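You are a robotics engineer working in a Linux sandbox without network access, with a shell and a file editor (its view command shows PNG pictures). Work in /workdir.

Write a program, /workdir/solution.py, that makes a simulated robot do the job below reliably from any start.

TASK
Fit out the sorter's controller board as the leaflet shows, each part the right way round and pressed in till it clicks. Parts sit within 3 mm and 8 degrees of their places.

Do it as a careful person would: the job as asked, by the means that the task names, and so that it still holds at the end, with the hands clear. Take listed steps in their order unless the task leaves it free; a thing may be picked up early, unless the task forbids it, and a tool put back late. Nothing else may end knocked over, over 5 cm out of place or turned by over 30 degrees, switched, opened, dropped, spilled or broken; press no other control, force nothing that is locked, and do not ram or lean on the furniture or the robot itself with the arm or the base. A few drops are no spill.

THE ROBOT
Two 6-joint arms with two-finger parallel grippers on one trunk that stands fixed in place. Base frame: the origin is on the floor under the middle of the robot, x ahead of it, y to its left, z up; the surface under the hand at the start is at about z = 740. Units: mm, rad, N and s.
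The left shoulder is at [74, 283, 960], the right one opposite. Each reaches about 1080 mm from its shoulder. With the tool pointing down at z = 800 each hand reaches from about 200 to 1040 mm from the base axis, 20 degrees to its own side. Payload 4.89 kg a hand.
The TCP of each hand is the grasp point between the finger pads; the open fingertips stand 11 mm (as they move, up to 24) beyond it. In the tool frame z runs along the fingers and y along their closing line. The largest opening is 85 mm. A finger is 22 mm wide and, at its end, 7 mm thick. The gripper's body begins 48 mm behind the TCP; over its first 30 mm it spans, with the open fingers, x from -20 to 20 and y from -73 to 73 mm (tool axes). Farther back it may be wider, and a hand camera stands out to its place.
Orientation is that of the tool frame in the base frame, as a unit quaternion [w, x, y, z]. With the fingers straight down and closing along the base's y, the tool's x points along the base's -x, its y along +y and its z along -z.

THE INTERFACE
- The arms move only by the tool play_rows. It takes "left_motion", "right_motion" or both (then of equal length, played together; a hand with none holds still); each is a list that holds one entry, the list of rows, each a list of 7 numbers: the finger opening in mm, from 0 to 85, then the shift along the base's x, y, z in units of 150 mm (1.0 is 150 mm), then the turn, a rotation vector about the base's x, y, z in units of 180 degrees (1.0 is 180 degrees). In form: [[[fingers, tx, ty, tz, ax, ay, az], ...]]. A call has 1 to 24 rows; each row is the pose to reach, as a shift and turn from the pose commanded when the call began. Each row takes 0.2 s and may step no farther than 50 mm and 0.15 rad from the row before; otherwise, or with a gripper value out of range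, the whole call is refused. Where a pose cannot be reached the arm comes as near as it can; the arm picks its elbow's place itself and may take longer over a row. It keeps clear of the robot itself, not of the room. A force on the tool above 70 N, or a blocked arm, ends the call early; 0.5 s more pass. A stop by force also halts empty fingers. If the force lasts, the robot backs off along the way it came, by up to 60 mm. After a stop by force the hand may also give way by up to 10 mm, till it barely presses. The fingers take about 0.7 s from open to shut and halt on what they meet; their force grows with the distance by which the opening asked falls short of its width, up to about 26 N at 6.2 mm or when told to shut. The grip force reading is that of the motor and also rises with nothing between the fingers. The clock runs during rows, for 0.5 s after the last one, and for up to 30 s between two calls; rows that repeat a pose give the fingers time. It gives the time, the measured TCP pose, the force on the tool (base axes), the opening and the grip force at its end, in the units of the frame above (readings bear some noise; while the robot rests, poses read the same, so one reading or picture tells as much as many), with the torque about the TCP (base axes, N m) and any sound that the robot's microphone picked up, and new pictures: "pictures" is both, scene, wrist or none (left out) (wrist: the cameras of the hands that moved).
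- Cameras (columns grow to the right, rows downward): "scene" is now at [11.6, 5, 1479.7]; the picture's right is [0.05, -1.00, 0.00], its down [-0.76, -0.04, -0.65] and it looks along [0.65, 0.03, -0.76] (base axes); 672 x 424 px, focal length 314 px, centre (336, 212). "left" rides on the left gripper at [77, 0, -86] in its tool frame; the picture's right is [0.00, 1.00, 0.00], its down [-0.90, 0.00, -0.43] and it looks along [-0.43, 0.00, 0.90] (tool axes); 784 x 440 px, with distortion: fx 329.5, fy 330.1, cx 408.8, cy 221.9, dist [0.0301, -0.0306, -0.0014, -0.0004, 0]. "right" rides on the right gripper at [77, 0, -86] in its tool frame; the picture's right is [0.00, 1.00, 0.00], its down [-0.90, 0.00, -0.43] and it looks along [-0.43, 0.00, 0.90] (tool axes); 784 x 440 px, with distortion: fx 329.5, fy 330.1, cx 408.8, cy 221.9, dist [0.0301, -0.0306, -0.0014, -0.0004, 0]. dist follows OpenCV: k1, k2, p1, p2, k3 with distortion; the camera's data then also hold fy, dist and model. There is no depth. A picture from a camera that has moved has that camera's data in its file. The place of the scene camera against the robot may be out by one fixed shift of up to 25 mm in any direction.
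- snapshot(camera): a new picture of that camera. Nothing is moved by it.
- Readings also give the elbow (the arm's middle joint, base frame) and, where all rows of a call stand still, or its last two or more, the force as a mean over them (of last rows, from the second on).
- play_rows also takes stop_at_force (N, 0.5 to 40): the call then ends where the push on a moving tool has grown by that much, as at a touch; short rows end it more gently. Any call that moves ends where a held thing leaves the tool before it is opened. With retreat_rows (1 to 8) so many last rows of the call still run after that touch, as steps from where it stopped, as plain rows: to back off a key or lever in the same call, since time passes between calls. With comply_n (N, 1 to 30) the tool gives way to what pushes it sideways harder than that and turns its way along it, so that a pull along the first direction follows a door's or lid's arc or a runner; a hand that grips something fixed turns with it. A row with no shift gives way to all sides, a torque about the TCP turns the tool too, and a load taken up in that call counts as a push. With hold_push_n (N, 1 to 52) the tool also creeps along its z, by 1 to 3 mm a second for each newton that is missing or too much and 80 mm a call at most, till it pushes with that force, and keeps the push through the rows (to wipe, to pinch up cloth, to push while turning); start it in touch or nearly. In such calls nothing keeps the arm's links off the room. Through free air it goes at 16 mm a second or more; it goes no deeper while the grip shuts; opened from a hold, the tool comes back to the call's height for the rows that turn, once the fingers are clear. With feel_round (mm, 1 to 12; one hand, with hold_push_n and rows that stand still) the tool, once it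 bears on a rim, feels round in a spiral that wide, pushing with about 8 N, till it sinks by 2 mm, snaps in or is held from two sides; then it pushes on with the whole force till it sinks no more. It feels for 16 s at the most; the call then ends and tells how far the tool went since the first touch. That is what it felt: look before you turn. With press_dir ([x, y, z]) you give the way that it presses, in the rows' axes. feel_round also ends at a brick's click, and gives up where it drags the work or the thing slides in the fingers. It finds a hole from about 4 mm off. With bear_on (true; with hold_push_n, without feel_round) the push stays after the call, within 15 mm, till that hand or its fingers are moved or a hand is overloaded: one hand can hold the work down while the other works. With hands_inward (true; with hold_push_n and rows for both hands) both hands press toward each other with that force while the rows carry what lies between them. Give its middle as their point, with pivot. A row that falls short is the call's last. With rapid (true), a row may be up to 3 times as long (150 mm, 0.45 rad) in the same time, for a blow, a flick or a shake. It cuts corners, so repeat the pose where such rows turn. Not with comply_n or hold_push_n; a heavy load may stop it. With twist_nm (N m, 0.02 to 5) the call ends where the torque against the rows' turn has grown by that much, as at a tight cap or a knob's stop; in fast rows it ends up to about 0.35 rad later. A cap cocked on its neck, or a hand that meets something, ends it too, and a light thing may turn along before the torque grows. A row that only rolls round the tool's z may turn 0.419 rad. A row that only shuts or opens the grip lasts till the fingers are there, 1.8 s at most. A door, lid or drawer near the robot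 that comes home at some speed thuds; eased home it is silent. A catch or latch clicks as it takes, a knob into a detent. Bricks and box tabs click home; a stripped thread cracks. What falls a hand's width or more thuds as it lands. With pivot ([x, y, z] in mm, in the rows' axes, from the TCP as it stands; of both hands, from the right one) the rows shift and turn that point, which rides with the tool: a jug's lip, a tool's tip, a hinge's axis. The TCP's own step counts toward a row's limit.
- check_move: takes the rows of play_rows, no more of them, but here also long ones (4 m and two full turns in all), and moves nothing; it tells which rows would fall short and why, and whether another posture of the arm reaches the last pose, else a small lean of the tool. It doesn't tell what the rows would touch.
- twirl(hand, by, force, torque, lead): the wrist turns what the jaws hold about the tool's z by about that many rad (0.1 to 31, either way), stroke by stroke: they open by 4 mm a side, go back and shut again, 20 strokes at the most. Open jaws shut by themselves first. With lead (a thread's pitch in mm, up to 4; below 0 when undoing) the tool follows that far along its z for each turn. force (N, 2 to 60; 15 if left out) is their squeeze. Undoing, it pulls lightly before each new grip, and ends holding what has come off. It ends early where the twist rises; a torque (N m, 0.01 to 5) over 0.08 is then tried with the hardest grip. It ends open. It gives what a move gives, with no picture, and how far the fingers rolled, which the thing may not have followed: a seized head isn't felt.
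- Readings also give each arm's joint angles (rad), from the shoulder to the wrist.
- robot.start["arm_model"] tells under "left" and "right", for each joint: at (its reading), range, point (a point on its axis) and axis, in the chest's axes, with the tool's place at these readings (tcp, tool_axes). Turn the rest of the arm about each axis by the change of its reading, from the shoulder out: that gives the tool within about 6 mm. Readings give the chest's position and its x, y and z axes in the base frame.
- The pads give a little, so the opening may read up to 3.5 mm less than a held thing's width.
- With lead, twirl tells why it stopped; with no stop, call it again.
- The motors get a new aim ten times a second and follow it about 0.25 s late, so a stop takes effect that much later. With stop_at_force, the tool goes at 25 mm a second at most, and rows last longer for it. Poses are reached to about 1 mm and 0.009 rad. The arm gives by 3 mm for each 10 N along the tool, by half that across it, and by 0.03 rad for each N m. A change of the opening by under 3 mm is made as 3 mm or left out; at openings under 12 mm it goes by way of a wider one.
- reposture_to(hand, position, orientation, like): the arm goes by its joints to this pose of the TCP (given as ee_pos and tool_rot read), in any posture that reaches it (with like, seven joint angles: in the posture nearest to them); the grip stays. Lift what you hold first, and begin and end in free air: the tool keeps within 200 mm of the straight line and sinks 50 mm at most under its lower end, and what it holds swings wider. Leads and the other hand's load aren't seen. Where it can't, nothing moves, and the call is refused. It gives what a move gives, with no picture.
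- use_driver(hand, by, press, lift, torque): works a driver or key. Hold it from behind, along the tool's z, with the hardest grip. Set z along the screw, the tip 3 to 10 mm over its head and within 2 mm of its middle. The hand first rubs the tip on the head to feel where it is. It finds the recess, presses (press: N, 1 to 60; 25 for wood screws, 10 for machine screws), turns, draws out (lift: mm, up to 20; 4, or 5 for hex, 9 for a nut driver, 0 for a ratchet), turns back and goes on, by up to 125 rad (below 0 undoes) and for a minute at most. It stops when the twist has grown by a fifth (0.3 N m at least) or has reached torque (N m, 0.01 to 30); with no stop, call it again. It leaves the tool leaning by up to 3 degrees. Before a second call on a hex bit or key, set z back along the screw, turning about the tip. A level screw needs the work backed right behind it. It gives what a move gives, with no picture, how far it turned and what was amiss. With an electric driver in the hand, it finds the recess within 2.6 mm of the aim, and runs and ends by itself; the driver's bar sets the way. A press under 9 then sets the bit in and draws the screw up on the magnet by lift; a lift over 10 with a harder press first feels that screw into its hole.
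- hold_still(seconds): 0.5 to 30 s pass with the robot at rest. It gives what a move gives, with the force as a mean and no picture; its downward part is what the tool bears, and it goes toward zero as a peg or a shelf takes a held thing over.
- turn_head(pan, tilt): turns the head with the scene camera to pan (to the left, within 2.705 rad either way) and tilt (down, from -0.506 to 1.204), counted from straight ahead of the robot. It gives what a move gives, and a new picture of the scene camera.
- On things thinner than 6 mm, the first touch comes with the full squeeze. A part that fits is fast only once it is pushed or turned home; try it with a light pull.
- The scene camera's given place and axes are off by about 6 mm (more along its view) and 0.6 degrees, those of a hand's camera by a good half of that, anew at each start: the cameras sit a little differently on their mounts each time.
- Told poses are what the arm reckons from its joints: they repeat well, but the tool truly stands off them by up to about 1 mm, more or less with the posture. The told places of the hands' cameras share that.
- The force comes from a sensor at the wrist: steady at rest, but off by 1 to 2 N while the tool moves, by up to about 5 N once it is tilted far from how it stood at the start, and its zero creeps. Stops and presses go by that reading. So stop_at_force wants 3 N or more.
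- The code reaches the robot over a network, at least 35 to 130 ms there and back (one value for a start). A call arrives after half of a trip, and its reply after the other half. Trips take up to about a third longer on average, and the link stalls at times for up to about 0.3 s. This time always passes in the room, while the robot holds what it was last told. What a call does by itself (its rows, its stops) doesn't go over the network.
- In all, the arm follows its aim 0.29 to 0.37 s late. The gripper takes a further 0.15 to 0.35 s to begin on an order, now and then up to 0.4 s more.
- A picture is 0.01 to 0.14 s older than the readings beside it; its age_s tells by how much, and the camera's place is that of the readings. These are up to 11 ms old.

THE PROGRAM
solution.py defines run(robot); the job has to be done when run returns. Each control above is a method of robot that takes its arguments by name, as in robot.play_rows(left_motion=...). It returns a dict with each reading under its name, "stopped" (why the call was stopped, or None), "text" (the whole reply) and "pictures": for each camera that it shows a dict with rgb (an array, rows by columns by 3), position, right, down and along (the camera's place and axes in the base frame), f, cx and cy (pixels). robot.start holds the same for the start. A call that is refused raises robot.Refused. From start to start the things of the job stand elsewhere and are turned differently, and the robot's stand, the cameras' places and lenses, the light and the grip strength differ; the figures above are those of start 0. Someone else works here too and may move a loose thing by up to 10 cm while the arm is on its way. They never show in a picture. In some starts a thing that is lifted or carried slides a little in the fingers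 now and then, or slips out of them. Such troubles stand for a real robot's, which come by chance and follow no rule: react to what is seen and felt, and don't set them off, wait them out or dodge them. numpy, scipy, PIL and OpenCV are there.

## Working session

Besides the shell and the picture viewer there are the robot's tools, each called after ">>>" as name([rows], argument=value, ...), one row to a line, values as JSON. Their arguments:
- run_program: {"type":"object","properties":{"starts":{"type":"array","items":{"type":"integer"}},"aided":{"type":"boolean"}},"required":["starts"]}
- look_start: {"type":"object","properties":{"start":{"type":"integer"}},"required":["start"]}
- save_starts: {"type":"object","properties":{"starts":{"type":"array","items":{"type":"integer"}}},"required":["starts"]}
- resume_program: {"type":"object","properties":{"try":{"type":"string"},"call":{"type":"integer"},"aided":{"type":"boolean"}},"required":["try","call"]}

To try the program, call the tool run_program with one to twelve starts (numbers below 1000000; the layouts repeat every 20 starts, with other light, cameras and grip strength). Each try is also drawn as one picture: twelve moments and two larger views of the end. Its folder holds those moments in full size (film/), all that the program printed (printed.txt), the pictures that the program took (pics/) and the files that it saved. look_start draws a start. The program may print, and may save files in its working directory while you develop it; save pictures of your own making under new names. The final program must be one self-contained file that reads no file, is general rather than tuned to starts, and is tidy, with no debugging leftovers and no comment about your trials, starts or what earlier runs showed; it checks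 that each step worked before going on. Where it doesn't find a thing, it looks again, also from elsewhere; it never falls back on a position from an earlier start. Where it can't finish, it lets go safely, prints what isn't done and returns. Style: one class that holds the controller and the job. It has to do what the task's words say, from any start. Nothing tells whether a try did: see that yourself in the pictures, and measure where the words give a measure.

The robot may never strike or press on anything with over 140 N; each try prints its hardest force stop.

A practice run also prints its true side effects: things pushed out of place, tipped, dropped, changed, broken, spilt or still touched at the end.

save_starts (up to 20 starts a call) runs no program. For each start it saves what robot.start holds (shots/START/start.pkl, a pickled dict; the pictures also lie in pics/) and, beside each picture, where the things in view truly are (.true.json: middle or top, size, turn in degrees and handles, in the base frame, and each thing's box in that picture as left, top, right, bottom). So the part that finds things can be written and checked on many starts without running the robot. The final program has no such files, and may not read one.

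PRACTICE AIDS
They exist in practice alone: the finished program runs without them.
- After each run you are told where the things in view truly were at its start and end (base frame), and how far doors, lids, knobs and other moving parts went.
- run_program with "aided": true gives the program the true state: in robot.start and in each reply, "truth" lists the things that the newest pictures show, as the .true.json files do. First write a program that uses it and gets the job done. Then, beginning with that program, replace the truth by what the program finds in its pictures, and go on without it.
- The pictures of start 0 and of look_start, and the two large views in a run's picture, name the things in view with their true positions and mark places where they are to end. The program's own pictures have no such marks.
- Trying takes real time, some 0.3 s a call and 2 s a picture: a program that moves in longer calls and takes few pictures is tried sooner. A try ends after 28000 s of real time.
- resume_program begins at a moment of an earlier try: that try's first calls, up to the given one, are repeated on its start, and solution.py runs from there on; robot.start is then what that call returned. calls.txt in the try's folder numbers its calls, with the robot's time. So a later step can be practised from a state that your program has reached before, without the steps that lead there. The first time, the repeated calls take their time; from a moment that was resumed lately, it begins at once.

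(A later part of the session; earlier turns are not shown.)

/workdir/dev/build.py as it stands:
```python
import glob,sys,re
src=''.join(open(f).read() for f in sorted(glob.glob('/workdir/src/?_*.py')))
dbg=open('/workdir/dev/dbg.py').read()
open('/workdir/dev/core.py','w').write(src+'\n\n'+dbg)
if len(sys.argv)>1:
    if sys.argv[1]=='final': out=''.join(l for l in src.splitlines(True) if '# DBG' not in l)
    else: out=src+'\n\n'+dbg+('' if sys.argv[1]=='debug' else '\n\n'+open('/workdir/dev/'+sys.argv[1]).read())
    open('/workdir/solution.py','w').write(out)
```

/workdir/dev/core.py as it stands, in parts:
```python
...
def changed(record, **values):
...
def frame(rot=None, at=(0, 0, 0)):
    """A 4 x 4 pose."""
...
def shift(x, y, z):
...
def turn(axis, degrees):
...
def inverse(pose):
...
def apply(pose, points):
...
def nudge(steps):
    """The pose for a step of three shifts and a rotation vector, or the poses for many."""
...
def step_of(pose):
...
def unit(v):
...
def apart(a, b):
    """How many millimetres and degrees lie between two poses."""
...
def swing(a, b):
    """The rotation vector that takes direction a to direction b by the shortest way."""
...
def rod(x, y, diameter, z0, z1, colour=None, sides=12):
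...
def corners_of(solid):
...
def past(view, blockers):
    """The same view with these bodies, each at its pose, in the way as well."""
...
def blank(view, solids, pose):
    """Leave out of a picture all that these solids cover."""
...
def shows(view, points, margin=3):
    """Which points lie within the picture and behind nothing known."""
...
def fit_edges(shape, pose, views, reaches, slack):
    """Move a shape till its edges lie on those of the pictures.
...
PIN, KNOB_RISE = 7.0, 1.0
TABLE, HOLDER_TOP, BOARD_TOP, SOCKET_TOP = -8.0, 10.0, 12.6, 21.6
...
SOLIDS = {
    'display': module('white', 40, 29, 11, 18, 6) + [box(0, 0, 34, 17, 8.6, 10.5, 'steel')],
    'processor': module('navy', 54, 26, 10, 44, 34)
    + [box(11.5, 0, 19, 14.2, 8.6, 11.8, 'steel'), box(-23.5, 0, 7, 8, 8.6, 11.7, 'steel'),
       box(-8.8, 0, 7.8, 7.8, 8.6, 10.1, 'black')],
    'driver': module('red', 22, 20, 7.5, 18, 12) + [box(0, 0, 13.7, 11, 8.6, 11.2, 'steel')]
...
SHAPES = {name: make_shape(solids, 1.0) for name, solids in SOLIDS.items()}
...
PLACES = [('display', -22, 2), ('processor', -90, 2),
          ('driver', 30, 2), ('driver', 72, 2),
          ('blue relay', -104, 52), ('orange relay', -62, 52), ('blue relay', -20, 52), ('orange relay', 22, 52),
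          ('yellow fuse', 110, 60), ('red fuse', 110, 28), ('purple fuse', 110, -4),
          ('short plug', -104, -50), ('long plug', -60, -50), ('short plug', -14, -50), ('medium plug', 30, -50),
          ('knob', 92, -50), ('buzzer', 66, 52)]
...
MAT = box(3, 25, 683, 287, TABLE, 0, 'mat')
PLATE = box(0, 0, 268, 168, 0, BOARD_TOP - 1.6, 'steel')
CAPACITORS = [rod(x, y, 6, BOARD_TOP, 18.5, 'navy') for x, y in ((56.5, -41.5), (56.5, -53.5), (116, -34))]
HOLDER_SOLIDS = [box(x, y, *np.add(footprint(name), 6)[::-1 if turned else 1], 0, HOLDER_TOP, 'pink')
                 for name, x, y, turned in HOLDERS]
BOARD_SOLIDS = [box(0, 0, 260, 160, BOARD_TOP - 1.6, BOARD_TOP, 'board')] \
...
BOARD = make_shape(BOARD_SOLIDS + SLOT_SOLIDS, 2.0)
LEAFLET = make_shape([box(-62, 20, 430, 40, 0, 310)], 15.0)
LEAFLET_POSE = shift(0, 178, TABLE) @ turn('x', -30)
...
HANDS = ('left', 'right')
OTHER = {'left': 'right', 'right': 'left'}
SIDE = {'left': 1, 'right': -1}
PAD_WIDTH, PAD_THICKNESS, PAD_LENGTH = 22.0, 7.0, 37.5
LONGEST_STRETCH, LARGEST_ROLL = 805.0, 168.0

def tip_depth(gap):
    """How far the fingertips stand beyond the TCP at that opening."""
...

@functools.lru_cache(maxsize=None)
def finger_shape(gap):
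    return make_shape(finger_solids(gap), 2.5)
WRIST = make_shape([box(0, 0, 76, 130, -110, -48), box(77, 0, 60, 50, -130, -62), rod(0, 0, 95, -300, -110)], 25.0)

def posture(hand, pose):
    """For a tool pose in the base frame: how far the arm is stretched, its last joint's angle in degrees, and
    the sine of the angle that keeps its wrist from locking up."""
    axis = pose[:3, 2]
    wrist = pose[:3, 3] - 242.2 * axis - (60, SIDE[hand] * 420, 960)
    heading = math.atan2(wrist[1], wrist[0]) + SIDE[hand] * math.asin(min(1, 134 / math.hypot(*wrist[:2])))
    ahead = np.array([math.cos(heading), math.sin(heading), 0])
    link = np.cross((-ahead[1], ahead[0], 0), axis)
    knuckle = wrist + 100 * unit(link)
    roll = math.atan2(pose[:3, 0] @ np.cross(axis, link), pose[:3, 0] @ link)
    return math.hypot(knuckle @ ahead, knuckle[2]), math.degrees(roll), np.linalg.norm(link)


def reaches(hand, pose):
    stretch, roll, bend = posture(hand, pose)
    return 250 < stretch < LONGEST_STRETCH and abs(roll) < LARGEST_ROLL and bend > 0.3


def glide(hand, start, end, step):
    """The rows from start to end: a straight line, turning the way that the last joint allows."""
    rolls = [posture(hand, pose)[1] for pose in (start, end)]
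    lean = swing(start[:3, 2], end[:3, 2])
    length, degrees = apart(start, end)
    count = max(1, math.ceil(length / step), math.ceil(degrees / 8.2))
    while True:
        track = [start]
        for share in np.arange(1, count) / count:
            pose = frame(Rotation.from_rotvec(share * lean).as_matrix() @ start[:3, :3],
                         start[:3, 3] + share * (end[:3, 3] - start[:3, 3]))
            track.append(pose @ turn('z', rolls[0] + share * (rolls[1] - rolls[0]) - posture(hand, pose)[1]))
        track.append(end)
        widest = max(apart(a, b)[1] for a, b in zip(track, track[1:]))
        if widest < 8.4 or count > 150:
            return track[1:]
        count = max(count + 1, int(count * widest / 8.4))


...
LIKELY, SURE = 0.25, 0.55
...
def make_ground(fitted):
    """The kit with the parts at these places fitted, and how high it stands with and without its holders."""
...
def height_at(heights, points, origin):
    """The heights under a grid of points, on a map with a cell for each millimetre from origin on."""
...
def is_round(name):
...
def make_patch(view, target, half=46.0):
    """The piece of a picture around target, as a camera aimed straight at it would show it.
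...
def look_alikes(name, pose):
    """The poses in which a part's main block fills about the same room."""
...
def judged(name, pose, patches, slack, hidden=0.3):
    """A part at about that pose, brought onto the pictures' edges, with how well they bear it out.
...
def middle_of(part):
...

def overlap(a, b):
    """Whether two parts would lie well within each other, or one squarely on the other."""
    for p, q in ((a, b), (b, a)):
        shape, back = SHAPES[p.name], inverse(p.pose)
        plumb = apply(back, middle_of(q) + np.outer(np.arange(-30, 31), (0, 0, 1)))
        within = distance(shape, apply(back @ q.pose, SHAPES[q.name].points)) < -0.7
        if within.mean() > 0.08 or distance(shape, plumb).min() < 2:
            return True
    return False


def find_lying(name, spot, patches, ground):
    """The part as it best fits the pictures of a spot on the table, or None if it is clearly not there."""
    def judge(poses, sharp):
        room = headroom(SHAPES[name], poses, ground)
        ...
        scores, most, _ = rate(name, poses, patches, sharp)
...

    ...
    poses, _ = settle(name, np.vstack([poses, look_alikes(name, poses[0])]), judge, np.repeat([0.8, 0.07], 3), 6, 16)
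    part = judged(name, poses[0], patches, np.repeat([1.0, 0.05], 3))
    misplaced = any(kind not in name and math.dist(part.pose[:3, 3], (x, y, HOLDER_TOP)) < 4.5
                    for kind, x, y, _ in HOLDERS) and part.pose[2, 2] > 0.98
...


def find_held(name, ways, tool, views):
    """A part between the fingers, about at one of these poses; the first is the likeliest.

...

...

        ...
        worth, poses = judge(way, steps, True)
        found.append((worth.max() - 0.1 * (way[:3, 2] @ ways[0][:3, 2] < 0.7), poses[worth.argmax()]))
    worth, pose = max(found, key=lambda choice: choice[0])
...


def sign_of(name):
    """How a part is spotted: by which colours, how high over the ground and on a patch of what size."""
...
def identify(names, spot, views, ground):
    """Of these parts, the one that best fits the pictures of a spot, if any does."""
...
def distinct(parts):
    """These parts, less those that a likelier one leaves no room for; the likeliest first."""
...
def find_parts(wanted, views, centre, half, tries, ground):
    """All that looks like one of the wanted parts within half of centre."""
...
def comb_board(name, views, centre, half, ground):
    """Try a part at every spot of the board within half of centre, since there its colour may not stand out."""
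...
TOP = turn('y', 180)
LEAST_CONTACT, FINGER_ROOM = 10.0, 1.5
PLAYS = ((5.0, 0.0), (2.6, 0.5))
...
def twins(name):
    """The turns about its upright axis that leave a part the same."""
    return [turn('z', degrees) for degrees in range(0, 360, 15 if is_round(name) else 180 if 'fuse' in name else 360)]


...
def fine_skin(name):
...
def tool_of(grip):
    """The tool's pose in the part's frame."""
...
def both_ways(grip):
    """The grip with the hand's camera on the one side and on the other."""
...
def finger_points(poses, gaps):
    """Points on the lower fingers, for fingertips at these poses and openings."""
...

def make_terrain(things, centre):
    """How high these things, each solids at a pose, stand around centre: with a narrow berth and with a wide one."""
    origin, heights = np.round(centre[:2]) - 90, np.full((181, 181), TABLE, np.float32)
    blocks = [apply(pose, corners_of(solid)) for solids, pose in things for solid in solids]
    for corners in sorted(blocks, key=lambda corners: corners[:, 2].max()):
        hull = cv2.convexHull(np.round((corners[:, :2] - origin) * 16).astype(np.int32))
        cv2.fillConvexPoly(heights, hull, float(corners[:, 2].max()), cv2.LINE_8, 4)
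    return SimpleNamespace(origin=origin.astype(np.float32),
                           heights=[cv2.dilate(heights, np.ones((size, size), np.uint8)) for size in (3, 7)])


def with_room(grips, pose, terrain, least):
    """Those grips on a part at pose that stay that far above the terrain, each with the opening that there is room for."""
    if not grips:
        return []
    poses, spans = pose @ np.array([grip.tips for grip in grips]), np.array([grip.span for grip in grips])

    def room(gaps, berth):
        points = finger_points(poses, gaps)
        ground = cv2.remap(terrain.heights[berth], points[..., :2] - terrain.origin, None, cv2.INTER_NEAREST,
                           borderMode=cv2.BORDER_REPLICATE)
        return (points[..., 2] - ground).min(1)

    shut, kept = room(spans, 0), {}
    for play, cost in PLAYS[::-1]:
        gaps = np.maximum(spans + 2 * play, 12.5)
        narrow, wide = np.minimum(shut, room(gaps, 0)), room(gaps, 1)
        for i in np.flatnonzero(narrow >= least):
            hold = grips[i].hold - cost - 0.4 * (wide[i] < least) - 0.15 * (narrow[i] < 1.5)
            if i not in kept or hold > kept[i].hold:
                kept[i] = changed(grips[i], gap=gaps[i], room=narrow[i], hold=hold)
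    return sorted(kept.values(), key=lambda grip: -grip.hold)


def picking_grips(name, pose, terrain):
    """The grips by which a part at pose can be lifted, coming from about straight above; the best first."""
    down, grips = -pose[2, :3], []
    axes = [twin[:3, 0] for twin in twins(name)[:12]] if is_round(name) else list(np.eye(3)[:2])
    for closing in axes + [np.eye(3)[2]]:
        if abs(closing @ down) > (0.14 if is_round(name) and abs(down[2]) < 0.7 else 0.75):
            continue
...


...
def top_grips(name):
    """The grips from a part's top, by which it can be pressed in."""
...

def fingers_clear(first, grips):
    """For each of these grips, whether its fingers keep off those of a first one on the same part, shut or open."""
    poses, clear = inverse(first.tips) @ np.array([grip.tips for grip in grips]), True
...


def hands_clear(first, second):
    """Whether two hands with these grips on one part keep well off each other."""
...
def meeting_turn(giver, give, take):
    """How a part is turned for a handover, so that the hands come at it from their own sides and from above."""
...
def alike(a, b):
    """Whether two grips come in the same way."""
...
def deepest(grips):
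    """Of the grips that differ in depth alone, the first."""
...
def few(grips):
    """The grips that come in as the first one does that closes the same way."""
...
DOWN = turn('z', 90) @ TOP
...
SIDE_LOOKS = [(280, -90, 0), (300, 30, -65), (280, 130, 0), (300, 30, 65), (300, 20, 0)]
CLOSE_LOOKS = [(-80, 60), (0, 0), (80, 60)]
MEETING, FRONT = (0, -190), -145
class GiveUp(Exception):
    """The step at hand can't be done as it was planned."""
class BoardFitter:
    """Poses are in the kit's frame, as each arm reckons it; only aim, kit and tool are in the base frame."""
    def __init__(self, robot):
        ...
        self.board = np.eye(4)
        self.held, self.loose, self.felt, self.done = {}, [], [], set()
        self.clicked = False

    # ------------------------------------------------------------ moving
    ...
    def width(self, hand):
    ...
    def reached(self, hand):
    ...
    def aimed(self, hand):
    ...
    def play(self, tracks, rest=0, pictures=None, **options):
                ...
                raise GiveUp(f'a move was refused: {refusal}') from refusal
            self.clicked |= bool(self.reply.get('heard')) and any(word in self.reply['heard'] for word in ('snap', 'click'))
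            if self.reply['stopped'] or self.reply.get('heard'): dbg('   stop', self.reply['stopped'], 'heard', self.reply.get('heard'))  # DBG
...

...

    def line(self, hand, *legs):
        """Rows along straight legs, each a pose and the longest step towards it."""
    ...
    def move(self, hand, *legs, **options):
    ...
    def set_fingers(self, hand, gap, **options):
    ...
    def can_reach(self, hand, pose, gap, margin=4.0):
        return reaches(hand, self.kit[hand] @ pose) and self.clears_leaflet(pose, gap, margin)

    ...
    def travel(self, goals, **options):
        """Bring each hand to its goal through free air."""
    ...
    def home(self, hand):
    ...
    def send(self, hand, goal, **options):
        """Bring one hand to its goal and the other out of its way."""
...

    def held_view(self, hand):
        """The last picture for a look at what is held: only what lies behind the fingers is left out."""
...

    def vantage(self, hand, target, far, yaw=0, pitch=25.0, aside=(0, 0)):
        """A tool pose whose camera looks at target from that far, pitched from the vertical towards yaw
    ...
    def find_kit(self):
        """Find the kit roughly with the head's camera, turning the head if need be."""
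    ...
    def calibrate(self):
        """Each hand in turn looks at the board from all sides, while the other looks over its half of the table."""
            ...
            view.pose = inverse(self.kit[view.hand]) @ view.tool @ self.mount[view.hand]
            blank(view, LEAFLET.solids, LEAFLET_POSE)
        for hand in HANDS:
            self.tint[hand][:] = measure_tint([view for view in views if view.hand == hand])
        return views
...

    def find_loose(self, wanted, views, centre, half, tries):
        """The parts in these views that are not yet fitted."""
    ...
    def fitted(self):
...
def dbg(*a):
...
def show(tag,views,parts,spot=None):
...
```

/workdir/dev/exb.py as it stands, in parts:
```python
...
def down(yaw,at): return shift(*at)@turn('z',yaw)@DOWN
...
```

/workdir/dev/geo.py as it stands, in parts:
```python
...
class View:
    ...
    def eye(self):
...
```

View /workdir/pics/a.png

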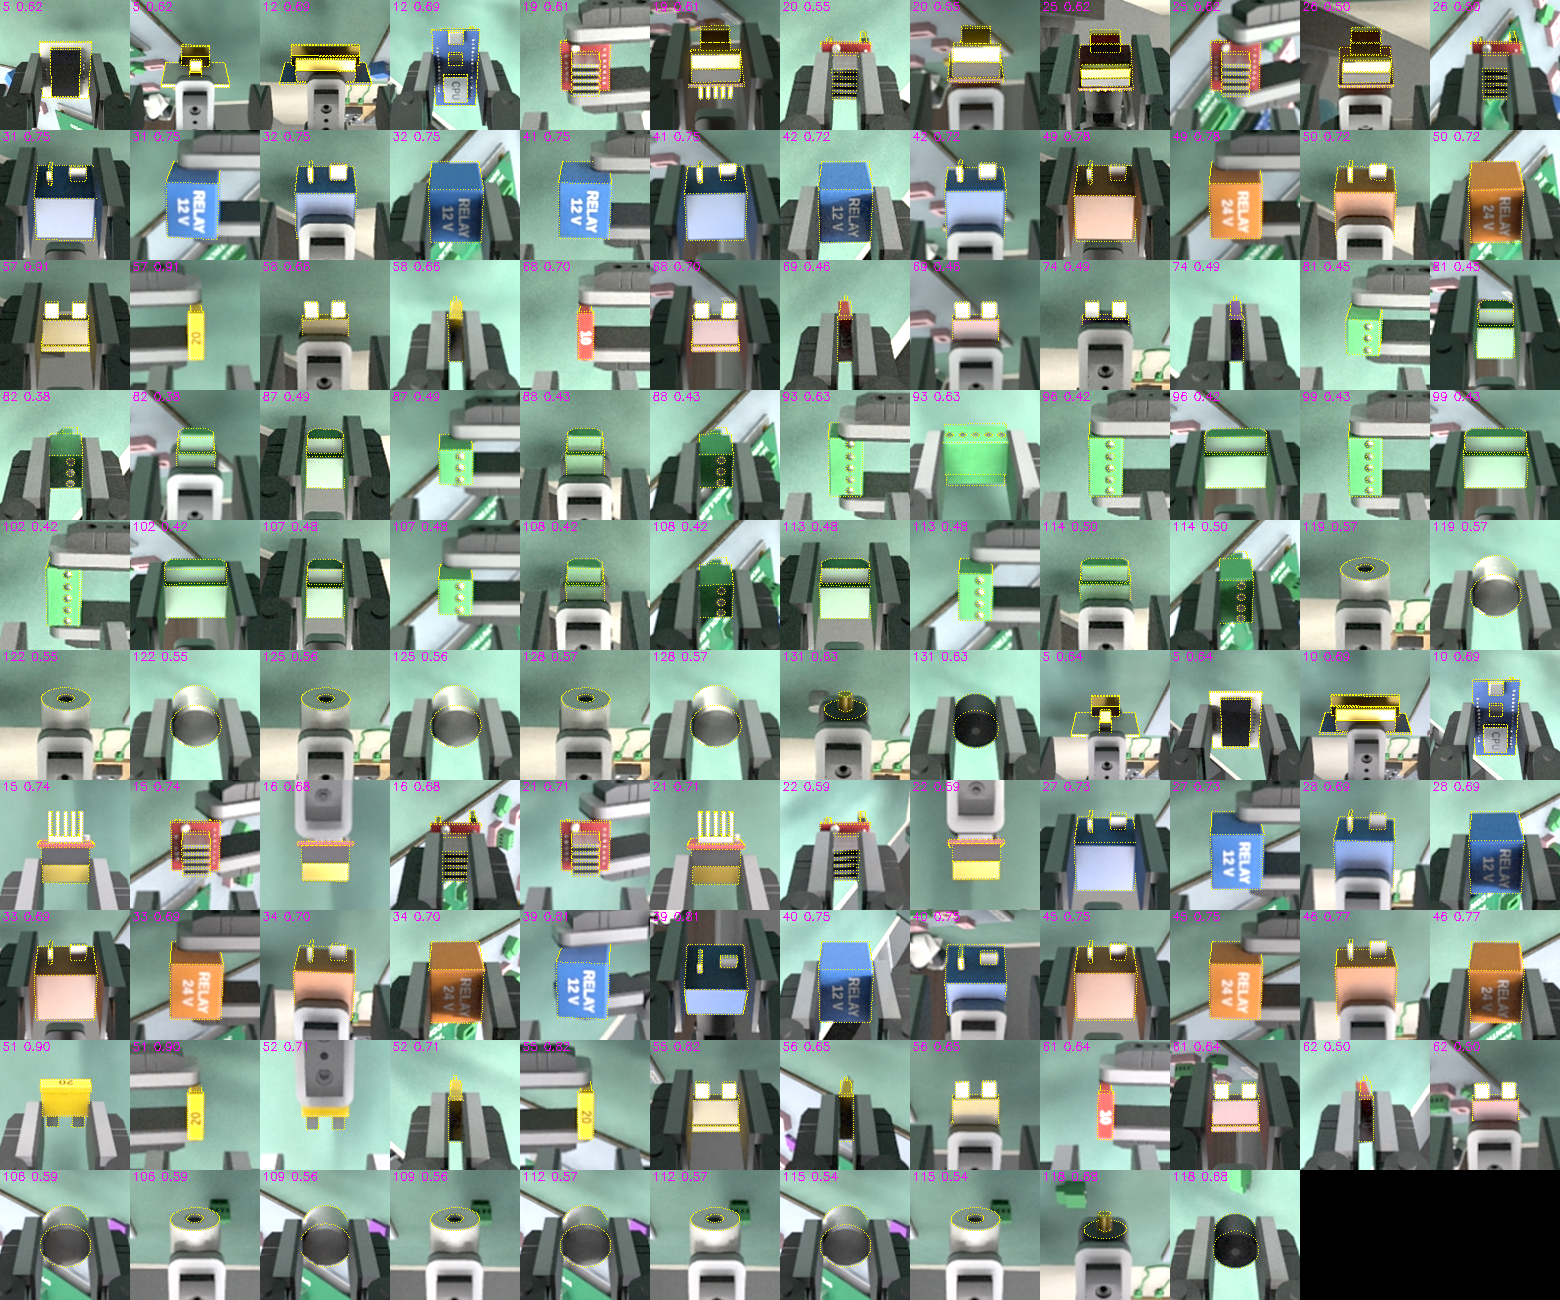

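```bash
cd /workdir; python - <<'E'
def edit(p):
    global s,path
    path=p; s=open(p).read()
def sub(a,b,new):
    global s
    i=s.index(a); j=s.index(b,i) if b else len(s); s=s[:i]+new+s[j:]
def rep(a,b):
    global s
    assert a in s,a
    s=s.replace(a,b)
def save(): open(path,'w').write(s)

edit('src/b_models.py')
rep("LONGEST_STRETCH, LARGEST_ROLL = 805.0, 168.0","LONGEST_STRETCH, LARGEST_ROLL, FARTHEST_ACROSS = 805.0, 168.0, 240.0")
sub('def posture','def glide','''def posture(hand, pose):
    """For a tool pose in the base frame: how far the arm is stretched, its last joint's angle in degrees,
    the sine of the angle that keeps its wrist from locking up, and how high the forearm ends."""
    axis = pose[:3, 2]
    wrist = pose[:3, 3] - 242.2 * axis - (60, SIDE[hand] * 420, 960)
    heading = math.atan2(wrist[1], wrist[0]) + SIDE[hand] * math.asin(min(1, 134 / math.hypot(*wrist[:2])))
    ahead = np.array([math.cos(heading), math.sin(heading), 0])
    link = np.cross((-ahead[1], ahead[0], 0), axis)
    knuckle = wrist + 100 * unit(link)
    roll = math.atan2(pose[:3, 0] @ np.cross(axis, link), pose[:3, 0] @ link)
    return SimpleNamespace(stretch=math.hypot(knuckle @ ahead, knuckle[2]), roll=math.degrees(roll),
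                           bend=np.linalg.norm(link), height=960 + min(wrist[2], knuckle[2]))


def reaches(hand, pose, floor):
    """Whether an arm gets to that pose with ease, clear of the floor and of the other arm's corner."""
    arm, across = posture(hand, pose), -SIDE[hand] * apply(pose, [(0, 0, 0), (0, 0, -160)])[:, 1]
    return (250 < arm.stretch < LONGEST_STRETCH and abs(arm.roll) < LARGEST_ROLL and arm.bend > 0.3
            and arm.height > floor + 125 and across.max() < FARTHEST_ACROSS)


''')
rep("posture(hand, pose)[1]","posture(hand, pose).roll")
save()

edit('src/d_parts.py')
rep("found.append((worth.max() - 0.1 * (way[:3, 2] @ ways[0][:3, 2] < 0.7), poses[worth.argmax()]))",
    "unlikely = 0.015 * bool(found) + 0.1 * (way[:3, 2] @ ways[0][:3, 2] < 0.7)\n        found.append((worth.max() - unlikely, poses[worth.argmax()]))")
rep('''def find_held(name''','''def ways_held(name, guess, tool):
    """The guess, and the other ways round in which a part could be between the fingers just as well."""
    ways = np.array(sorted(look_alikes(name, guess), key=lambda way: apart(way, guess)[1]))
    widths = np.ptp(tool[:3, 1] @ ways[:, :3, :3] @ corners_of(SOLIDS[name][0]).T, axis=1)
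    upright, by_top = ways[1:, :3, 2] @ guess[:3, 2] > 0.7, guess[:3, 2] @ tool[:3, 2] < -0.5
    return ways[np.r_[True, (abs(widths[1:] - widths[0]) < 1.5) & np.where(upright, is_keyed(name), not by_top)]]


def find_held(name''')
rep('''@functools.lru_cache(maxsize=None)
def rests''','''def is_keyed(name):
    return not is_round(name) and 'fuse' not in name


@functools.lru_cache(maxsize=None)
def rests''')
rep('''    part = judged(name, poses[0], patches, np.repeat([1.0, 0.05], 3))
''','''    pose = poses[0] @ turn('z', 180) if 'fuse' in name and poses[0, 2, 1] + 0.5 * poses[0, :2, 0].sum() < 0 else poses[0]
    part = judged(name, pose, patches, np.repeat([1.0, 0.05], 3))
''')
save()

edit('src/e_plan.py')
rep("LEAST_CONTACT, FINGER_ROOM = 10.0, 1.5","LEAST_CONTACT = 10.0")
rep("15 if is_round(name) else 180 if 'fuse' in name else 360","15 if is_round(name) else 360")
sub('def make_terrain','def picking_grips','''def make_terrain(things, centre):
    """How high these things, each solids at a pose, stand around centre: with a narrow berth and with a wide one.

    The wide one also allows for leads and the like beside the mat."""
    origin, heights = np.round(centre[:2]) - 90, np.full((181, 181), TABLE, np.float32)
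    blocks = [apply(pose, corners_of(solid)) for solids, pose in things for solid in solids]
    for corners in sorted(blocks, key=lambda corners: corners[:, 2].max()):
        hull = cv2.convexHull(np.round((corners[:, :2] - origin) * 16).astype(np.int32))
        cv2.fillConvexPoly(heights, hull, float(corners[:, 2].max()), cv2.LINE_8, 4)
    narrow, wide = (cv2.dilate(heights, np.ones((size, size), np.uint8)) for size in (3, 7))
    clutter = np.float32(TABLE + 5 * (abs(origin[0] + np.arange(181)) > 360))
    return SimpleNamespace(origin=origin.astype(np.float32), narrow=narrow, wide=np.maximum(wide, clutter))


def finger_room(poses, gaps, heights, origin):
    points = finger_points(poses, gaps)
    return (points[..., 2] - height_at(heights, points, origin)).min(1)


def with_room(grips, pose, terrain, least):
    """Those grips on a part at pose that stay that far above the terrain, each with the opening that has room."""
    if not grips:
        return []
    poses, spans = pose @ np.array([grip.tips for grip in grips]), np.array([grip.span for grip in grips])
    shut, kept = finger_room(poses, spans, terrain.narrow, terrain.origin), {}
    for play, cost in PLAYS[::-1]:
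        gaps = np.maximum(spans + 2 * play, 12.5)
        narrow = np.minimum(shut, finger_room(poses, gaps, terrain.narrow, terrain.origin))
        wide = finger_room(poses, gaps, terrain.wide, terrain.origin)
        for i in np.flatnonzero(narrow >= least):
            hold = grips[i].hold - cost - 0.4 * (wide[i] < least) - 0.15 * (narrow[i] < 1.5)
            if i not in kept or hold > kept[i].hold:
                kept[i] = changed(grips[i], gap=gaps[i], room=narrow[i], hold=hold)
    return sorted(kept.values(), key=lambda grip: -grip.hold)


def slides_into_the_open(points, terrain):
    """The straight slides that take a part, given by its points, well away from all that stands up; the best first."""
    def buried(slide):
        return (points[:, 2] + 2 < height_at(terrain.narrow, points[None] + slide, terrain.origin)).mean()

    def openness(slide):
        return min(28, height_at(free, points.mean(0)[None, None] + slide, terrain.origin)[0, 0])

    steps = cv2.morphologyEx(terrain.narrow, cv2.MORPH_GRADIENT, np.ones((3, 3), np.uint8)) > 2
    free, found = cv2.distanceTransform(np.uint8(~steps), cv2.DIST_L2, 3), []
    for degrees in range(0, 360, 15):
        along = np.outer(range(4, 61, 4), turn('z', degrees)[:3, 0])
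        found += itertools.takewhile(lambda slide: buried(slide) < buried(0) + 0.01, along)
    return sorted((slide for slide in found if openness(slide) > openness(0) + 3),
                  key=lambda slide: 0.08 * np.linalg.norm(slide) - openness(slide))


def fingertips_on(points):
    """Poses of the shut fingertips resting on a part, given by its points; those nearest to its middle first."""
    found, offsets = [], sorted(itertools.product(range(-12, 13, 3), range(-9, 10, 3)), key=np.linalg.norm)
    for (x, y), degrees in itertools.product(offsets, range(0, 180, 15)):
        tips = shift(*points.mean(0)[:2], 0) @ turn('z', degrees) @ shift(x, y, 0) @ TOP
        under = (abs(apply(inverse(tips), points)[:, :2]) < (PAD_WIDTH / 2, PAD_THICKNESS)).all(1)
        if under.mean() > 0.15:
            found.append(shift(0, 0, points[under, 2].max()) @ tips)
    return np.array(found)


''')
rep('''def fingers_clear(first, grips):
    """For each of these grips, whether its fingers keep off those of a first one on the same part, shut or open."""''','''def fingers_clear(first, grips, room):
    """For each of these grips, whether its fingers keep that far off those of a first one, shut or open."""''')
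rep("FINGER_ROOM","room")
save()

edit('src/f_job.py')
rep('''        self.held, self.loose, self.felt, self.done = {}, [], [], set()
        self.clicked = False
''','''        self.readings = dict.fromkeys(HANDS, 1)
        self.held, self.loose, self.done = {}, [], set()
        self.felt, self.tried, self.misses = [], [], []
        self.surveys, self.clicked = 0, False
''')
sub("            self.clicked |=","    def line(",'''            self.clicked |= any(sound in (self.reply.get('heard') or '') for sound in ('snap', 'click'))
            if self.reply['stopped'] or self.reply.get('heard'): dbg('   stop', self.reply['stopped'], 'heard', self.reply.get('heard'))  # DBG
            for hand, part in parts.items():
                self.follow(hand, part[-1], self.reply['stopped'] or 'hold_push_n' in options)
            self.check_held()
            if self.reply['stopped']:
                return False
        return True

    def follow(self, hand, aim, cut_short):
        """Keep track of the commanded pose, from which rows are counted and about which the readings scatter."""
        tool, load = self.tool(hand), np.linalg.norm(self.reply[hand + '_ft_force'])
        length, degrees = apart(aim, tool)
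        if cut_short or length > 2.5 + 0.4 * load or degrees > 1.5 + 0.1 * load:
            self.aim[hand], self.readings[hand] = tool, 1
        elif load > 7:
            self.aim[hand] = aim
        else:
            self.readings[hand] = min(self.readings[hand] + 1, 10)
            self.aim[hand] = aim @ nudge(step_of(inverse(aim) @ tool) / self.readings[hand])

    def check_held(self):
        for hand, held in list(self.held.items()):
            if self.width(hand) < max(1.5, held.width - 6):
                self.let_go(hand, frame(None, self.reached(hand)[:3, 3] * (1, 1, 0)))
                raise GiveUp(f'the {held.name} slipped out of the fingers')

    def let_go(self, hand, pose):
        """Count a part that was held among the loose ones again."""
        self.loose.append(SimpleNamespace(name=self.held.pop(hand).name, pose=pose, quality=1.0, score=100.0))

    def in_hand(self, hand):
        """The pose of the part that a hand holds."""
        return self.reached(hand) @ inverse(tool_of(self.held[hand]))

''')
rep("reaches(hand, self.kit[hand] @ pose) and","reaches(hand, self.kit[hand] @ pose, self.kit[hand][2, 3]) and")
sub("    def held_view","    def vantage",'''    def held_views(self, holder):
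        """Both hands' last pictures, for a look at what one holds: only what lies behind the fingers is left out."""
        fingers = {hand: (finger_shape(round(self.width(hand))), self.reached(hand)) for hand in HANDS}
        return [changed(self.view(hand, False), shaded=True, doubt=0.3 if hand == holder else 1.0,
                        blockers=[fingers[h] for h in {hand, holder}]) for hand in (holder, OTHER[holder])]

''')
rep("            blank(view, LEAFLET.solids, LEAFLET_POSE)\n        for hand in HANDS:\n            self.tint","            blank(view, LEAFLET.solids, LEAFLET_POSE)\n        for hand in HANDS:\n            self.tint")
sub("    def find_loose",None,'''    def ground(self):
        return make_ground([PLACES[index] for index in self.done])

    def look_at(self, hand, spot, far, **options):
        self.send(hand, self.vantage(hand, spot, far, **options), rest=1, pictures='wrist')
        view = self.view(hand)
        blank(view, LEAFLET.solids, LEAFLET_POSE)
        return view

    def survey(self, name):
        """Look over the whole table anew, and over the board for this part in particular."""
        views, self.misses = [], []
        self.surveys += 1
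        for hand in HANDS:
            self.gap[hand] = 85.0
            views += [self.look_at(hand, (-SIDE[hand] * x, y, 0), 290, yaw=SIDE[hand] * yaw) for x, y, yaw in WIDE_LOOKS]
        self.loose = find_parts(self.wanted(), views, np.array([0, -40]), (500, 350), 30, self.ground())
        if not any(part.name == name and part.quality > SURE for part in self.loose):
            self.loose = distinct(self.loose + comb_board(name, views, np.zeros(3), 150, self.ground()))
        dbg('  survey', [(p.name, round(p.quality, 2), np.round(middle_of(p)).tolist()) for p in self.loose if p.name == name])  # DBG

    def look_closely(self, guess, least):
        """Look from three sides where a part is thought to be; gives it if it is there, and notes what else shows."""
        name, spot, ground = guess.name, middle_of(guess), self.ground()
        hand = 'left' if spot[0] < 0 else 'right'
        self.loose = [part for part in self.loose if part is not guess]
        self.gap[hand] = 40.0
        views = [self.look_at(hand, spot, 195, aside=aside)
                 for aside in CLOSE_LOOKS[::1 if self.aimed(hand)[0, 3] < spot[0] else -1]]
        missed = [missed for missed, where in self.misses if math.dist(where, spot) < 10]
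        wanted = [kind for kind in self.wanted() if missed.count(kind) < 2]
        near = find_parts(wanted, views, spot, 60, 2, ground)
        if not any(math.dist(middle_of(part), spot) < 10 for part in near):
            near = distinct(near + identify([kind for kind in wanted if sign_of(kind) == sign_of(name)], spot, views, ground))
        for part in self.loose:
            part.quality *= 0.5 if np.abs(middle_of(part) - spot).max() < 52 else 1
        self.loose = distinct(self.loose + near)
        found = [part for part in near if part.name == name and part.quality > least and math.dist(middle_of(part), spot) < 40]
        dbg('  near', np.round(spot), [(p.name, round(p.quality, 2), np.round(middle_of(p)).tolist()) for p in near]); show('loc', views, found[:1] or near[:1], spot)  # DBG
        if not found and guess.quality > SURE:
            wider = find_parts([name], views, spot, 140, 6, ground)
            if not any(part.quality > SURE for part in wider):
                wider += comb_board(name, views, spot, 75, ground)
            dbg('  wider', [(p.name, round(p.quality, 2), np.round(middle_of(p)).tolist()) for p in wider])  # DBG
            self.loose = distinct(self.loose + wider)
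        if not found:
            self.loose = [part for part in self.loose if part.name != name or math.dist(middle_of(part), spot) > 10]
        return found[0] if found else None

    def locate(self, name):
        """Look closely where such a part was seen last, then around there, then all over the table."""
        while True:
            least = 0.42 if self.surveys < 2 else 0.3
            for _ in range(4):
                known = [part for part in self.loose if part.name == name and part.quality > least - 0.15]
                part = known and self.look_closely(max(known, key=lambda part: part.quality + 0.1 * on_board(part)), least)
                if part:
                    return part
            if self.surveys == 2:
                raise GiveUp(f'no {name} was found')
            self.survey(name)

    # ------------------------------------------------------------ planning

    def seat(self, index):
        name, x, y = PLACES[index]
        return self.board @ shift(x, y, SOCKET_TOP + (KNOB_RISE if name == 'knob' else 0))

    def terrain(self, centre, but=None):
        """All that stands around centre, but for one loose part."""
        things = [([MAT] + HOLDER_SOLIDS + self.felt, np.eye(4)), ([PLATE] + BOARD_SOLIDS + CAPACITORS, self.board)]
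        things += [(SOLIDS[PLACES[index][0]], self.seat(index)) for index in self.done]
        wanted = self.wanted()
        for name in [held.name for held in self.held.values()] + ([but.name] if but else []):
            if name in wanted:
                wanted.remove(name)
        for part in sorted(self.loose, key=lambda part: -part.quality):
            if part.name in wanted and part.quality > 0.35 and not (but and overlap(part, but)):
                wanted.remove(part.name)
                things.append((SOLIDS[part.name], part.pose))
        return make_terrain(things, centre)

    def can_press(self, hand, index, grip):
        return all(self.can_reach(hand, self.seat(index) @ shift(0, 0, z) @ tool_of(grip), grip.gap) for z in (-8, 60))

    def pressing_grips(self, hand, index, but=None):
        """The grips by which this hand can press a part into that place; the best first."""
        seat, reach = self.seat(index), {}
        for grip in with_room(top_grips(PLACES[index][0]), seat, self.terrain(seat[:3, 3], but), 1.5):
            for way in both_ways(grip):
                key = tuple(np.round(way.tips[:3, :3], 2).ravel())
                if key not in reach:
                    reach[key] = self.can_press(hand, index, way)
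                if reach[key]:
                    yield way

    def can_pick(self, hand, pose, grip):
        tool = pose @ tool_of(grip)
        return all(self.can_reach(hand, tool @ shift(0, 0, -back), grip.gap, 3.0) for back in (0, 45))

    def meeting(self, giver, give, take):
        """Where a part is held for both hands to get at it with these grips, if there is such a pose."""
        for lift, yaw in itertools.product((75, 110, 150, 200, 250), (0, 20, -20, 40, -40)):
            pose = shift(*MEETING, lift) @ turn('z', yaw) @ meeting_turn(giver, give, take)
            tools = {giver: pose @ tool_of(give), OTHER[giver]: pose @ tool_of(take)}
            if all(apply(tool, WRIST.corners)[:, 2].min() > 45 and self.can_reach(hand, tool @ shift(0, 0, -back), 40)
                   for hand, tool in tools.items() for back in (0, 60, 150)):
                return pose
        return None

    def best_take(self, giver, give, takes, room):
        """The best of these grips that the other hand can get while giver holds the part, and where they meet."""
        barred = []
        for take in itertools.compress(takes, fingers_clear(give, takes, room) if takes else []):
            if not any(alike(take, other) for other in barred):
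                meeting = self.meeting(giver, give, take) if hands_clear(give, take) else None
                if meeting is not None:
                    return take, meeting
                barred.append(take)
        return None, None

    def fresh(self, grips):
        """These grips, with those like the ones that were tried in vain put further down."""
        def tries(grip):
            return sum(alike(way, plan.grip) and math.dist(way.tips[:3, 3], plan.grip.tips[:3, 3]) < 4
                       for plan in self.tried for way in both_ways(grip))

        return sorted((changed(grip, hold=grip.hold - 0.4 * tries(grip)) for grip in grips), key=lambda grip: -grip.hold)

    def plan_press(self, part, pressing, terrain):
        """Plans that pick an upright part by its top, to press it in at once."""
        for hand, twin in itertools.product(HANDS, twins(part.name) if part.pose[2, 2] > 0.6 else []):
            pose = part.pose @ twin
            for grip in self.fresh(with_room(pressing[hand], pose, terrain, 0.8)):
                if self.can_pick(hand, pose, grip):
                    facing = (pose @ grip.tips)[:3, 0] @ DOWN[:3, 0]
                    yield SimpleNamespace(way='press', hand=hand, pose=pose, grip=grip, worth=grip.hold + 0.05 * facing)
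                    break

    def plan_handover(self, part, pressing, picking):
        """Plans that pick a part so that the other hand can take it by its top."""
        for hand in HANDS:
            takes, best = few(pressing[OTHER[hand]]), -math.inf
            for grip in deepest(picking) if takes else []:
                if grip.hold + 1.5 * takes[0].hold + 0.2 < best:
                    break
                gives = [give for give in both_ways(grip) if give.tips[2, 2] > -0.35 and self.can_pick(hand, part.pose, give)]
                clear = list(itertools.compress(takes, fingers_clear(grip, takes, 2.5))) if gives else []
                for give in gives if clear else []:
                    worth = give.hold + 0.3 * (give.tips[2, 0] < 0)
                    take = worth + 1.5 * clear[0].hold > best and self.best_take(hand, give, clear, 2.5)[0]
                    if take:
                        best = max(best, worth + 1.5 * take.hold)
                        yield SimpleNamespace(way='hand over', hand=hand, pose=part.pose, grip=give, take=take,
                                              worth=worth + 1.5 * take.hold)

    def plan_lay_down(self, part, picking):
        """Plans that pick a part in any way, to lay it down in the clear."""
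        for hand in HANDS:
            for grip in (way for grip in picking for way in both_ways(grip)):
                if self.can_pick(hand, part.pose, grip):
                    yield SimpleNamespace(way='lay down', hand=hand, pose=part.pose, grip=grip, worth=grip.hold)
                    break

    def plan_drag(self, part, terrain):
        """A plan that slides a part away from what crowds it, with the shut fingertips resting on it."""
        points = apply(part.pose, fine_skin(part.name)[0])
        hand, poses = 'left' if points[0, 0] < 0 else 'right', fingertips_on(points)
        poses = poses[finger_room(poses, 0, terrain.narrow, terrain.origin) > 1]
        for slide in slides_into_the_open(points, terrain)[:80] if len(poses) else []:
            rooms = [finger_room(shift(*share * slide) @ poses, 0, terrain.narrow, terrain.origin)
                     for share in np.linspace(0.15, 1, 6)]
            for tips in poses[np.min(rooms, axis=0) > 1][:20]:
                for grip in both_ways(SimpleNamespace(tips=inverse(part.pose) @ tips, width=0.0, gap=0.0)):
                    if all(self.can_pick(hand, shift(*share * slide) @ part.pose, grip) for share in (0, 1)):
                        return SimpleNamespace(way='drag', hand=hand, pose=part.pose, grip=grip, slide=slide)
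        return None

    def plan(self, part, index):
        """What to do with a part: press it in at once, hand it over, or first get it into the clear."""
        def best(plans):
            return max(plans, key=lambda plan: plan.worth - 0.001 * SIDE[plan.hand] * part.pose[0, 3], default=None)

        terrain, before = self.terrain(middle_of(part), part), [plan.way for plan in self.tried[-2:]]
        pressing = {hand: list(self.pressing_grips(hand, index, part)) for hand in HANDS}
        plan = before != ['press', 'press'] and best(self.plan_press(part, pressing, terrain))
        if plan:
            return plan
        picking = self.fresh(picking_grips(part.name, part.pose, terrain))
        plan, aside = best(self.plan_handover(part, pressing, picking)), best(self.plan_lay_down(part, picking))
        if not plan or part.pose[1, 3] > FRONT and plan.grip.hold < min(2.2, aside.grip.hold - 1):
            plan = aside
        if not plan or plan.grip.hold < 1.9 and before != ['drag', 'drag']:
            plan = self.plan_drag(part, terrain) or plan
        if not plan:
            self.felt = []
            self.misses.append((part.name, middle_of(part)))
            raise GiveUp(f'the fingers have no room at the {part.name}')
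        return plan

    # ------------------------------------------------------------ handling

    def grasp(self, hand, name, pose, grip):
        """Shut the fingers on a part at pose and check that they got it as planned."""
        self.set_fingers(hand, 0.0)
        dbg(f'  grasp {hand} width {self.width(hand):.1f} / {grip.width:.1f} F', self.reply[hand + '_ft_force'])  # DBG
        if not -2.8 < self.width(hand) - grip.width < 2.4:
            self.misses.append((name, apply(pose, SHAPES[name].middle)))
            self.set_fingers(hand, grip.gap)
            self.move(hand, (self.aimed(hand) @ shift(0, 0, -45), 15))
            raise GiveUp(f'the fingers did not get the {name} as planned')
        off = (inverse(pose @ tool_of(grip)) @ self.reached(hand))[:3, 3]
        tips = grip.tips @ shift(off[0], 0, off[2])
        if is_round(name) and abs(tips[2, 1]) < 0.5:
            tips = turn('z', math.degrees(math.atan2(tips[0, 1], tips[1, 1]))) @ tips
        self.held[hand] = changed(grip, name=name, tips=tips)

    def approach(self, part, plan):
        """Stop short of a part and see that it still lies there; gives its pose."""
        self.gap[plan.hand] = plan.grip.gap
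        self.send(plan.hand, plan.pose @ tool_of(plan.grip) @ shift(0, 0, -45), rest=1, pictures='wrist')
        patch = make_patch(self.view(plan.hand), middle_of(part))
        seen = judged(part.name, plan.pose, [patch], np.repeat([0.7, 0.015], 3), 0.8)
        dbg(f'  pre {seen.quality:.2f}', np.round(middle_of(seen) - middle_of(part), 1)); show('pre', [patch.view], [seen])  # DBG
        if seen.quality < 0.2:
            self.misses.append((part.name, middle_of(part)))
            raise GiveUp(f'the {part.name} has moved')
        return shift(*(middle_of(seen) - middle_of(part)) * (1, 1, 0)) @ plan.pose

    def drag(self, part, plan):
        hand, tool = plan.hand, self.approach(part, plan) @ tool_of(plan.grip)
        self.move(hand, (shift(0, 0, 6) @ tool, 10), (shift(0, 0, -3) @ tool, 1.2), stop_at_force=3)
        dbg('  drag touch', np.round((self.reached(hand) - tool)[:3, 3], 1), self.reply[hand + '_ft_force'])  # DBG
        self.move(hand, (shift(*plan.slide) @ self.aimed(hand), 3), rest=1, hold_push_n=4)
        dbg('  dragged', np.round((self.reached(hand) - tool)[:3, 3], 1), np.round(plan.slide, 1), self.reply[hand + '_ft_force'])  # DBG
        self.move(hand, (shift(0, 0, 45) @ self.aimed(hand), 15))
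        part.pose = shift(*plan.slide / 2) @ part.pose

    def pick(self, part, plan):
        hand, grip, name = plan.hand, plan.grip, part.name
        pose = self.approach(part, plan)
        tool, flat = pose @ tool_of(grip), grip.room < 1.2 and 'fuse' in name
        arrived = self.move(hand, (tool @ shift(0, 0, -7), 5), (tool @ shift(0, 0, 3 * flat), 1.5), rest=1, stop_at_force=5)
        short = -(inverse(tool) @ self.reached(hand))[2, 3]
        dbg(f'  down arrived {arrived} short {short:.1f} room {grip.room:.1f} F', self.reply[hand + '_ft_force'])  # DBG
        if not arrived and short > (1.8 if flat else 3.5):
            tips = [(0, side * (grip.gap + PAD_THICKNESS) / 2, tip_depth(grip.gap)) for side in (-1, 1)]
            self.felt += [rod(x, y, 5, TABLE, z) for x, y, z in apply(self.reached(hand), tips)]
            self.move(hand, (tool @ shift(0, 0, -45), 15))
            raise GiveUp(f'something is in the way at the {name}')
        if not arrived or flat:
            self.move(hand, (tool @ shift(0, 0, -short - 0.7), 5))
        self.grasp(hand, name, pose, grip)
        self.loose = [other for other in self.loose if not overlap(other, part)]
        self.move(hand, (shift(0, 0, 12) @ self.aimed(hand), 6), (shift(0, 0, 40) @ self.aimed(hand), 28))

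    def note_held(self, hand, name, pose):
        held = self.held[hand]
        self.held[hand] = changed(held, name=name, tips=inverse(pose) @ self.reached(hand) @ shift(0, 0, tip_depth(held.width)))

    def measure_held(self, hand, names=(), turned_round=False):
        """Bring the grip on a held part up to date from both hands' pictures, if they show it well.

        Gives the part's pose as the other hand reckons it."""
        guess, tool, views = self.in_hand(hand), self.reached(hand), self.held_views(hand)
        seen = max((find_held(name, ways_held(name, guess, tool)[-1 if turned_round else 0:], tool, views)
                    for name in names or [self.held[hand].name]), key=lambda part: part.worth)
        dbg(f'  held {hand} {seen.name} q {seen.quality:.2f} moved', np.round(step_of(inverse(guess) @ seen.pose) * (1, 1, 1, 57.3, 57.3, 57.3), 1)); show('held', views, [seen])  # DBG
        if seen.quality < 0.2:
            return guess
        self.note_held(hand, seen.name, seen.pose)
        return shift(*seen.drifts[1]) @ seen.pose

    def hand_over(self, giver, take, index):
        """Pass a part to the other hand, which takes it by its top."""
        taker, name = OTHER[giver], PLACES[index][0]
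        meeting, self.gap[taker] = self.meeting(giver, self.held[giver], take), take.gap
        for _ in range(3):
            if meeting is None:
                raise GiveUp(f'the {name} lies badly in the fingers')
            self.travel({giver: meeting @ tool_of(self.held[giver]), taker: meeting @ tool_of(take) @ shift(0, 0, -150)})
            self.play({giver: [self.aim[giver]], taker: self.line(taker, (meeting @ tool_of(take) @ shift(0, 0, -45), 45))},
                      rest=1, pictures='wrist')
            pose = self.measure_held(giver)
            takes = sorted(few(self.pressing_grips(taker, index)),
                           key=lambda grip: apart(pose @ grip.tips, self.aimed(taker))[1] > 60)
            take, meeting = self.best_take(giver, self.held[giver], takes, 2.0)
            if take and apart(pose @ tool_of(take), self.aimed(taker))[1] < 25:
                break
            self.move(taker, (self.aimed(taker) @ shift(0, 0, -105), 45))
        else:
            raise GiveUp(f'the {name} keeps turning in the fingers')
        tool, self.gap[taker] = pose @ tool_of(take), take.gap
        self.move(taker, (tool @ shift(0, 0, -26), 15))
        self.move(taker, (tool @ shift(0, 0, -6), 5), (tool, 2), rest=1, stop_at_force=5)
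        dbg('  take', np.round(take.tips[:3, 3], 1), np.round(step_of(inverse(tool) @ self.reached(taker))[:3], 1))  # DBG
        if apart(tool, self.reached(taker))[0] > 3.5:
            self.move(taker, (tool @ shift(0, 0, -45), 15))
            raise GiveUp(f'the other hand did not get round the {name}')
        self.grasp(taker, name, pose, take)
        self.set_fingers(giver, self.held.pop(giver).width + 8)
        back = [(self.aimed(giver) @ shift(0, 0, -length), step) for length, step in ((24, 12), (42, 18))]
        self.play({giver: self.line(giver, *back), taker: [self.aim[taker]]}, rest=1, pictures='wrist')
        self.measure_held(taker)

    def inspect(self, hand, turned_round=False):
        """Show a part that is held by its top to the other hand's camera, which sees its pins from the side."""
        held, other = self.held[hand], OTHER[hand]
        for side in (-90, 90):
            looking = changed(held, tips=frame(held.tips[:3, :3]) @ turn('z', side) @ turn('y', -90) @ shift(0, 0, -40))
            meeting = self.meeting(other, looking, held)
            if meeting is not None:
                break
        else:
            raise GiveUp(f'the {held.name} cannot be shown to the other camera')
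        self.gap[other] = 50.0
        self.travel({hand: meeting @ tool_of(held), other: meeting @ tool_of(looking) @ shift(0, 0, -110)})
        self.play({hand: [self.aim[hand]], other: self.line(other, (meeting @ tool_of(looking), 45))}, rest=1, pictures='wrist')
        self.measure_held(hand, {name for name in self.wanted() if sign_of(name) == sign_of(held.name)}, turned_round)

    def part_company(self):
        """Draw an empty hand back from the other one."""
        for hand in HANDS:
            if hand not in self.held and math.dist(*(self.aimed(h)[:3, 3] for h in HANDS)) < 150:
                self.move(hand, (self.aimed(hand) @ shift(0, 0, -110), 45))

    def lay_down(self, hand):
        """Lay a held part on the bare table in front of the mat."""
        held = self.held[hand]
        others = [middle_of(part)[:2] for part in self.loose] + [np.array([1e4, 0])]
        spot = max(((-SIDE[hand] * x, y) for x in (70, 140, 0, 210) for y in (-215, -170)),
                   key=lambda spot: min(90, *(math.dist(spot, other) for other in others)))
        tool = shift(*spot, 0) @ DOWN
        lowest = min(apply(tool @ inverse(tool_of(held)), SHAPES[held.name].corners)[:, 2].min(), -tip_depth(held.width))
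        tool = shift(0, 0, TABLE - lowest) @ tool
        self.send(hand, shift(0, 0, 25) @ tool)
        self.move(hand, (shift(0, 0, 6) @ tool, 5), (shift(0, 0, -3) @ tool, 1.5), stop_at_force=4)
        self.let_go(hand, self.in_hand(hand))
        self.set_fingers(hand, held.width + 12)
        self.move(hand, (shift(0, 0, 45) @ self.aimed(hand), 15))

    def take_aim(self, hand, index):
        """Hold the part over its socket, and measure both in one picture."""
        held, seat = self.held[hand], self.seat(index)
        if held.name != PLACES[index][0]:
            raise GiveUp(f'this is the {held.name}')
        if not (self.can_press(hand, index, held) and with_room([held], seat, self.terrain(seat[:3, 3]), 0)):
            raise GiveUp(f'the {held.name} cannot be pressed in as it is held')
        self.part_company()
        self.send(hand, seat @ shift(0, 0, 30) @ tool_of(held), rest=1, pictures='wrist')
        guess = self.in_hand(hand)
        parts = [(SHAPES[PLACES[i][0]], self.seat(i)) for i in self.done] + [(SHAPES[held.name], guess)]
        board, share, _ = fit_edges(BOARD, self.board, [past(self.view(hand), parts)], (4, 3, 2, 1.5),
                                    (1.5, 1.5, 0.3, 0.001, 0.001, 0.01))
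        dbg(f'  aim board {share:.2f}', np.round(step_of(board)[[0, 1, 2, 5]] * (1, 1, 1, 57.3), 2)); show('aim', [self.view(hand)], [SimpleNamespace(name=held.name, pose=guess)])  # DBG
        if share > 0.35:
            self.board = board

    def press_in(self, hand, index):
        """Press the held part into its socket, feeling for it if it bears on the rim; gives whether it clicked."""
        def at(height):
            return self.seat(index) @ shift(0, 0, height) @ tool_of(self.held[hand])

        def note(tag): dbg(f'  {tag}', np.round((inverse(self.seat(index)) @ self.in_hand(hand))[:3, 3], 1), 'F', self.reply[hand + '_ft_force'], self.clicked)  # DBG
        self.clicked = False
        self.move(hand, (at(PIN + 8), 10), rest=1)
        if self.move(hand, (at(PIN + 3), 2.5), (at(-1), 1.2), stop_at_force=14):
            note('first')  # DBG
            self.move(hand, (at(-8), 1.4), rest=1, stop_at_force=12)
        note('push')  # DBG
        if not self.clicked:
            self.move(hand, (shift(0, 0, 1.5) @ self.reached(hand), 5))
            self.play({hand: [self.aim[hand]]}, rest=3, hold_push_n=30, feel_round=3,
                      press_dir=(-self.kit[hand][:3, 2]).tolist())
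            note('felt')  # DBG
        return self.clicked

    def insert(self, hand, index):
        name = PLACES[index][0]
        for attempt in range(3):
            if attempt:
                self.inspect(hand, turned_round=attempt == 2)
            self.take_aim(hand, index)
            if self.press_in(hand, index):
                break
            self.move(hand, (shift(0, 0, 12) @ self.aimed(hand), 4), (shift(0, 0, 40) @ self.aimed(hand), 28))
        else:
            raise GiveUp(f'the {name} would not click in')
        self.done.add(index)
        self.set_fingers(hand, max(self.held.pop(hand).width + 6, 12.5))
        self.move(hand, (self.aimed(hand) @ shift(0, 0, -16), 8), (self.aimed(hand) @ shift(0, 0, -45), 30))

    # ------------------------------------------------------------ the job

    def recover(self):
        """Part the hands and lay down whatever is held."""
        for _ in range(3):
            try:
                self.part_company()
                for hand in list(self.held):
                    self.lay_down(hand)
                return
            except GiveUp as trouble:
                print(f'While laying down: {trouble}.')

    def advance(self, index):
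        """Find the part for a place and fit it, or bring it where the fingers can get at it better."""
        part = self.locate(PLACES[index][0])
        plan = self.plan(part, index)
        dbg(f'  plan {plan.way} {plan.hand} hold {getattr(plan.grip, "hold", 0):.1f} gap {plan.grip.gap:.0f} tips', np.round(plan.grip.tips[:3, 3], 1), np.round(plan.grip.tips[:3, 2], 2), hasattr(plan, 'take') and (round(plan.take.hold, 1), np.round(plan.take.tips[:3, 3], 1)))  # DBG
        self.tried.append(plan)
        if plan.way == 'drag':
            return self.drag(part, plan)
        self.pick(part, plan)
        if plan.way == 'lay down':
            return self.lay_down(plan.hand)
        if plan.way == 'hand over':
            self.hand_over(plan.hand, plan.take, index)
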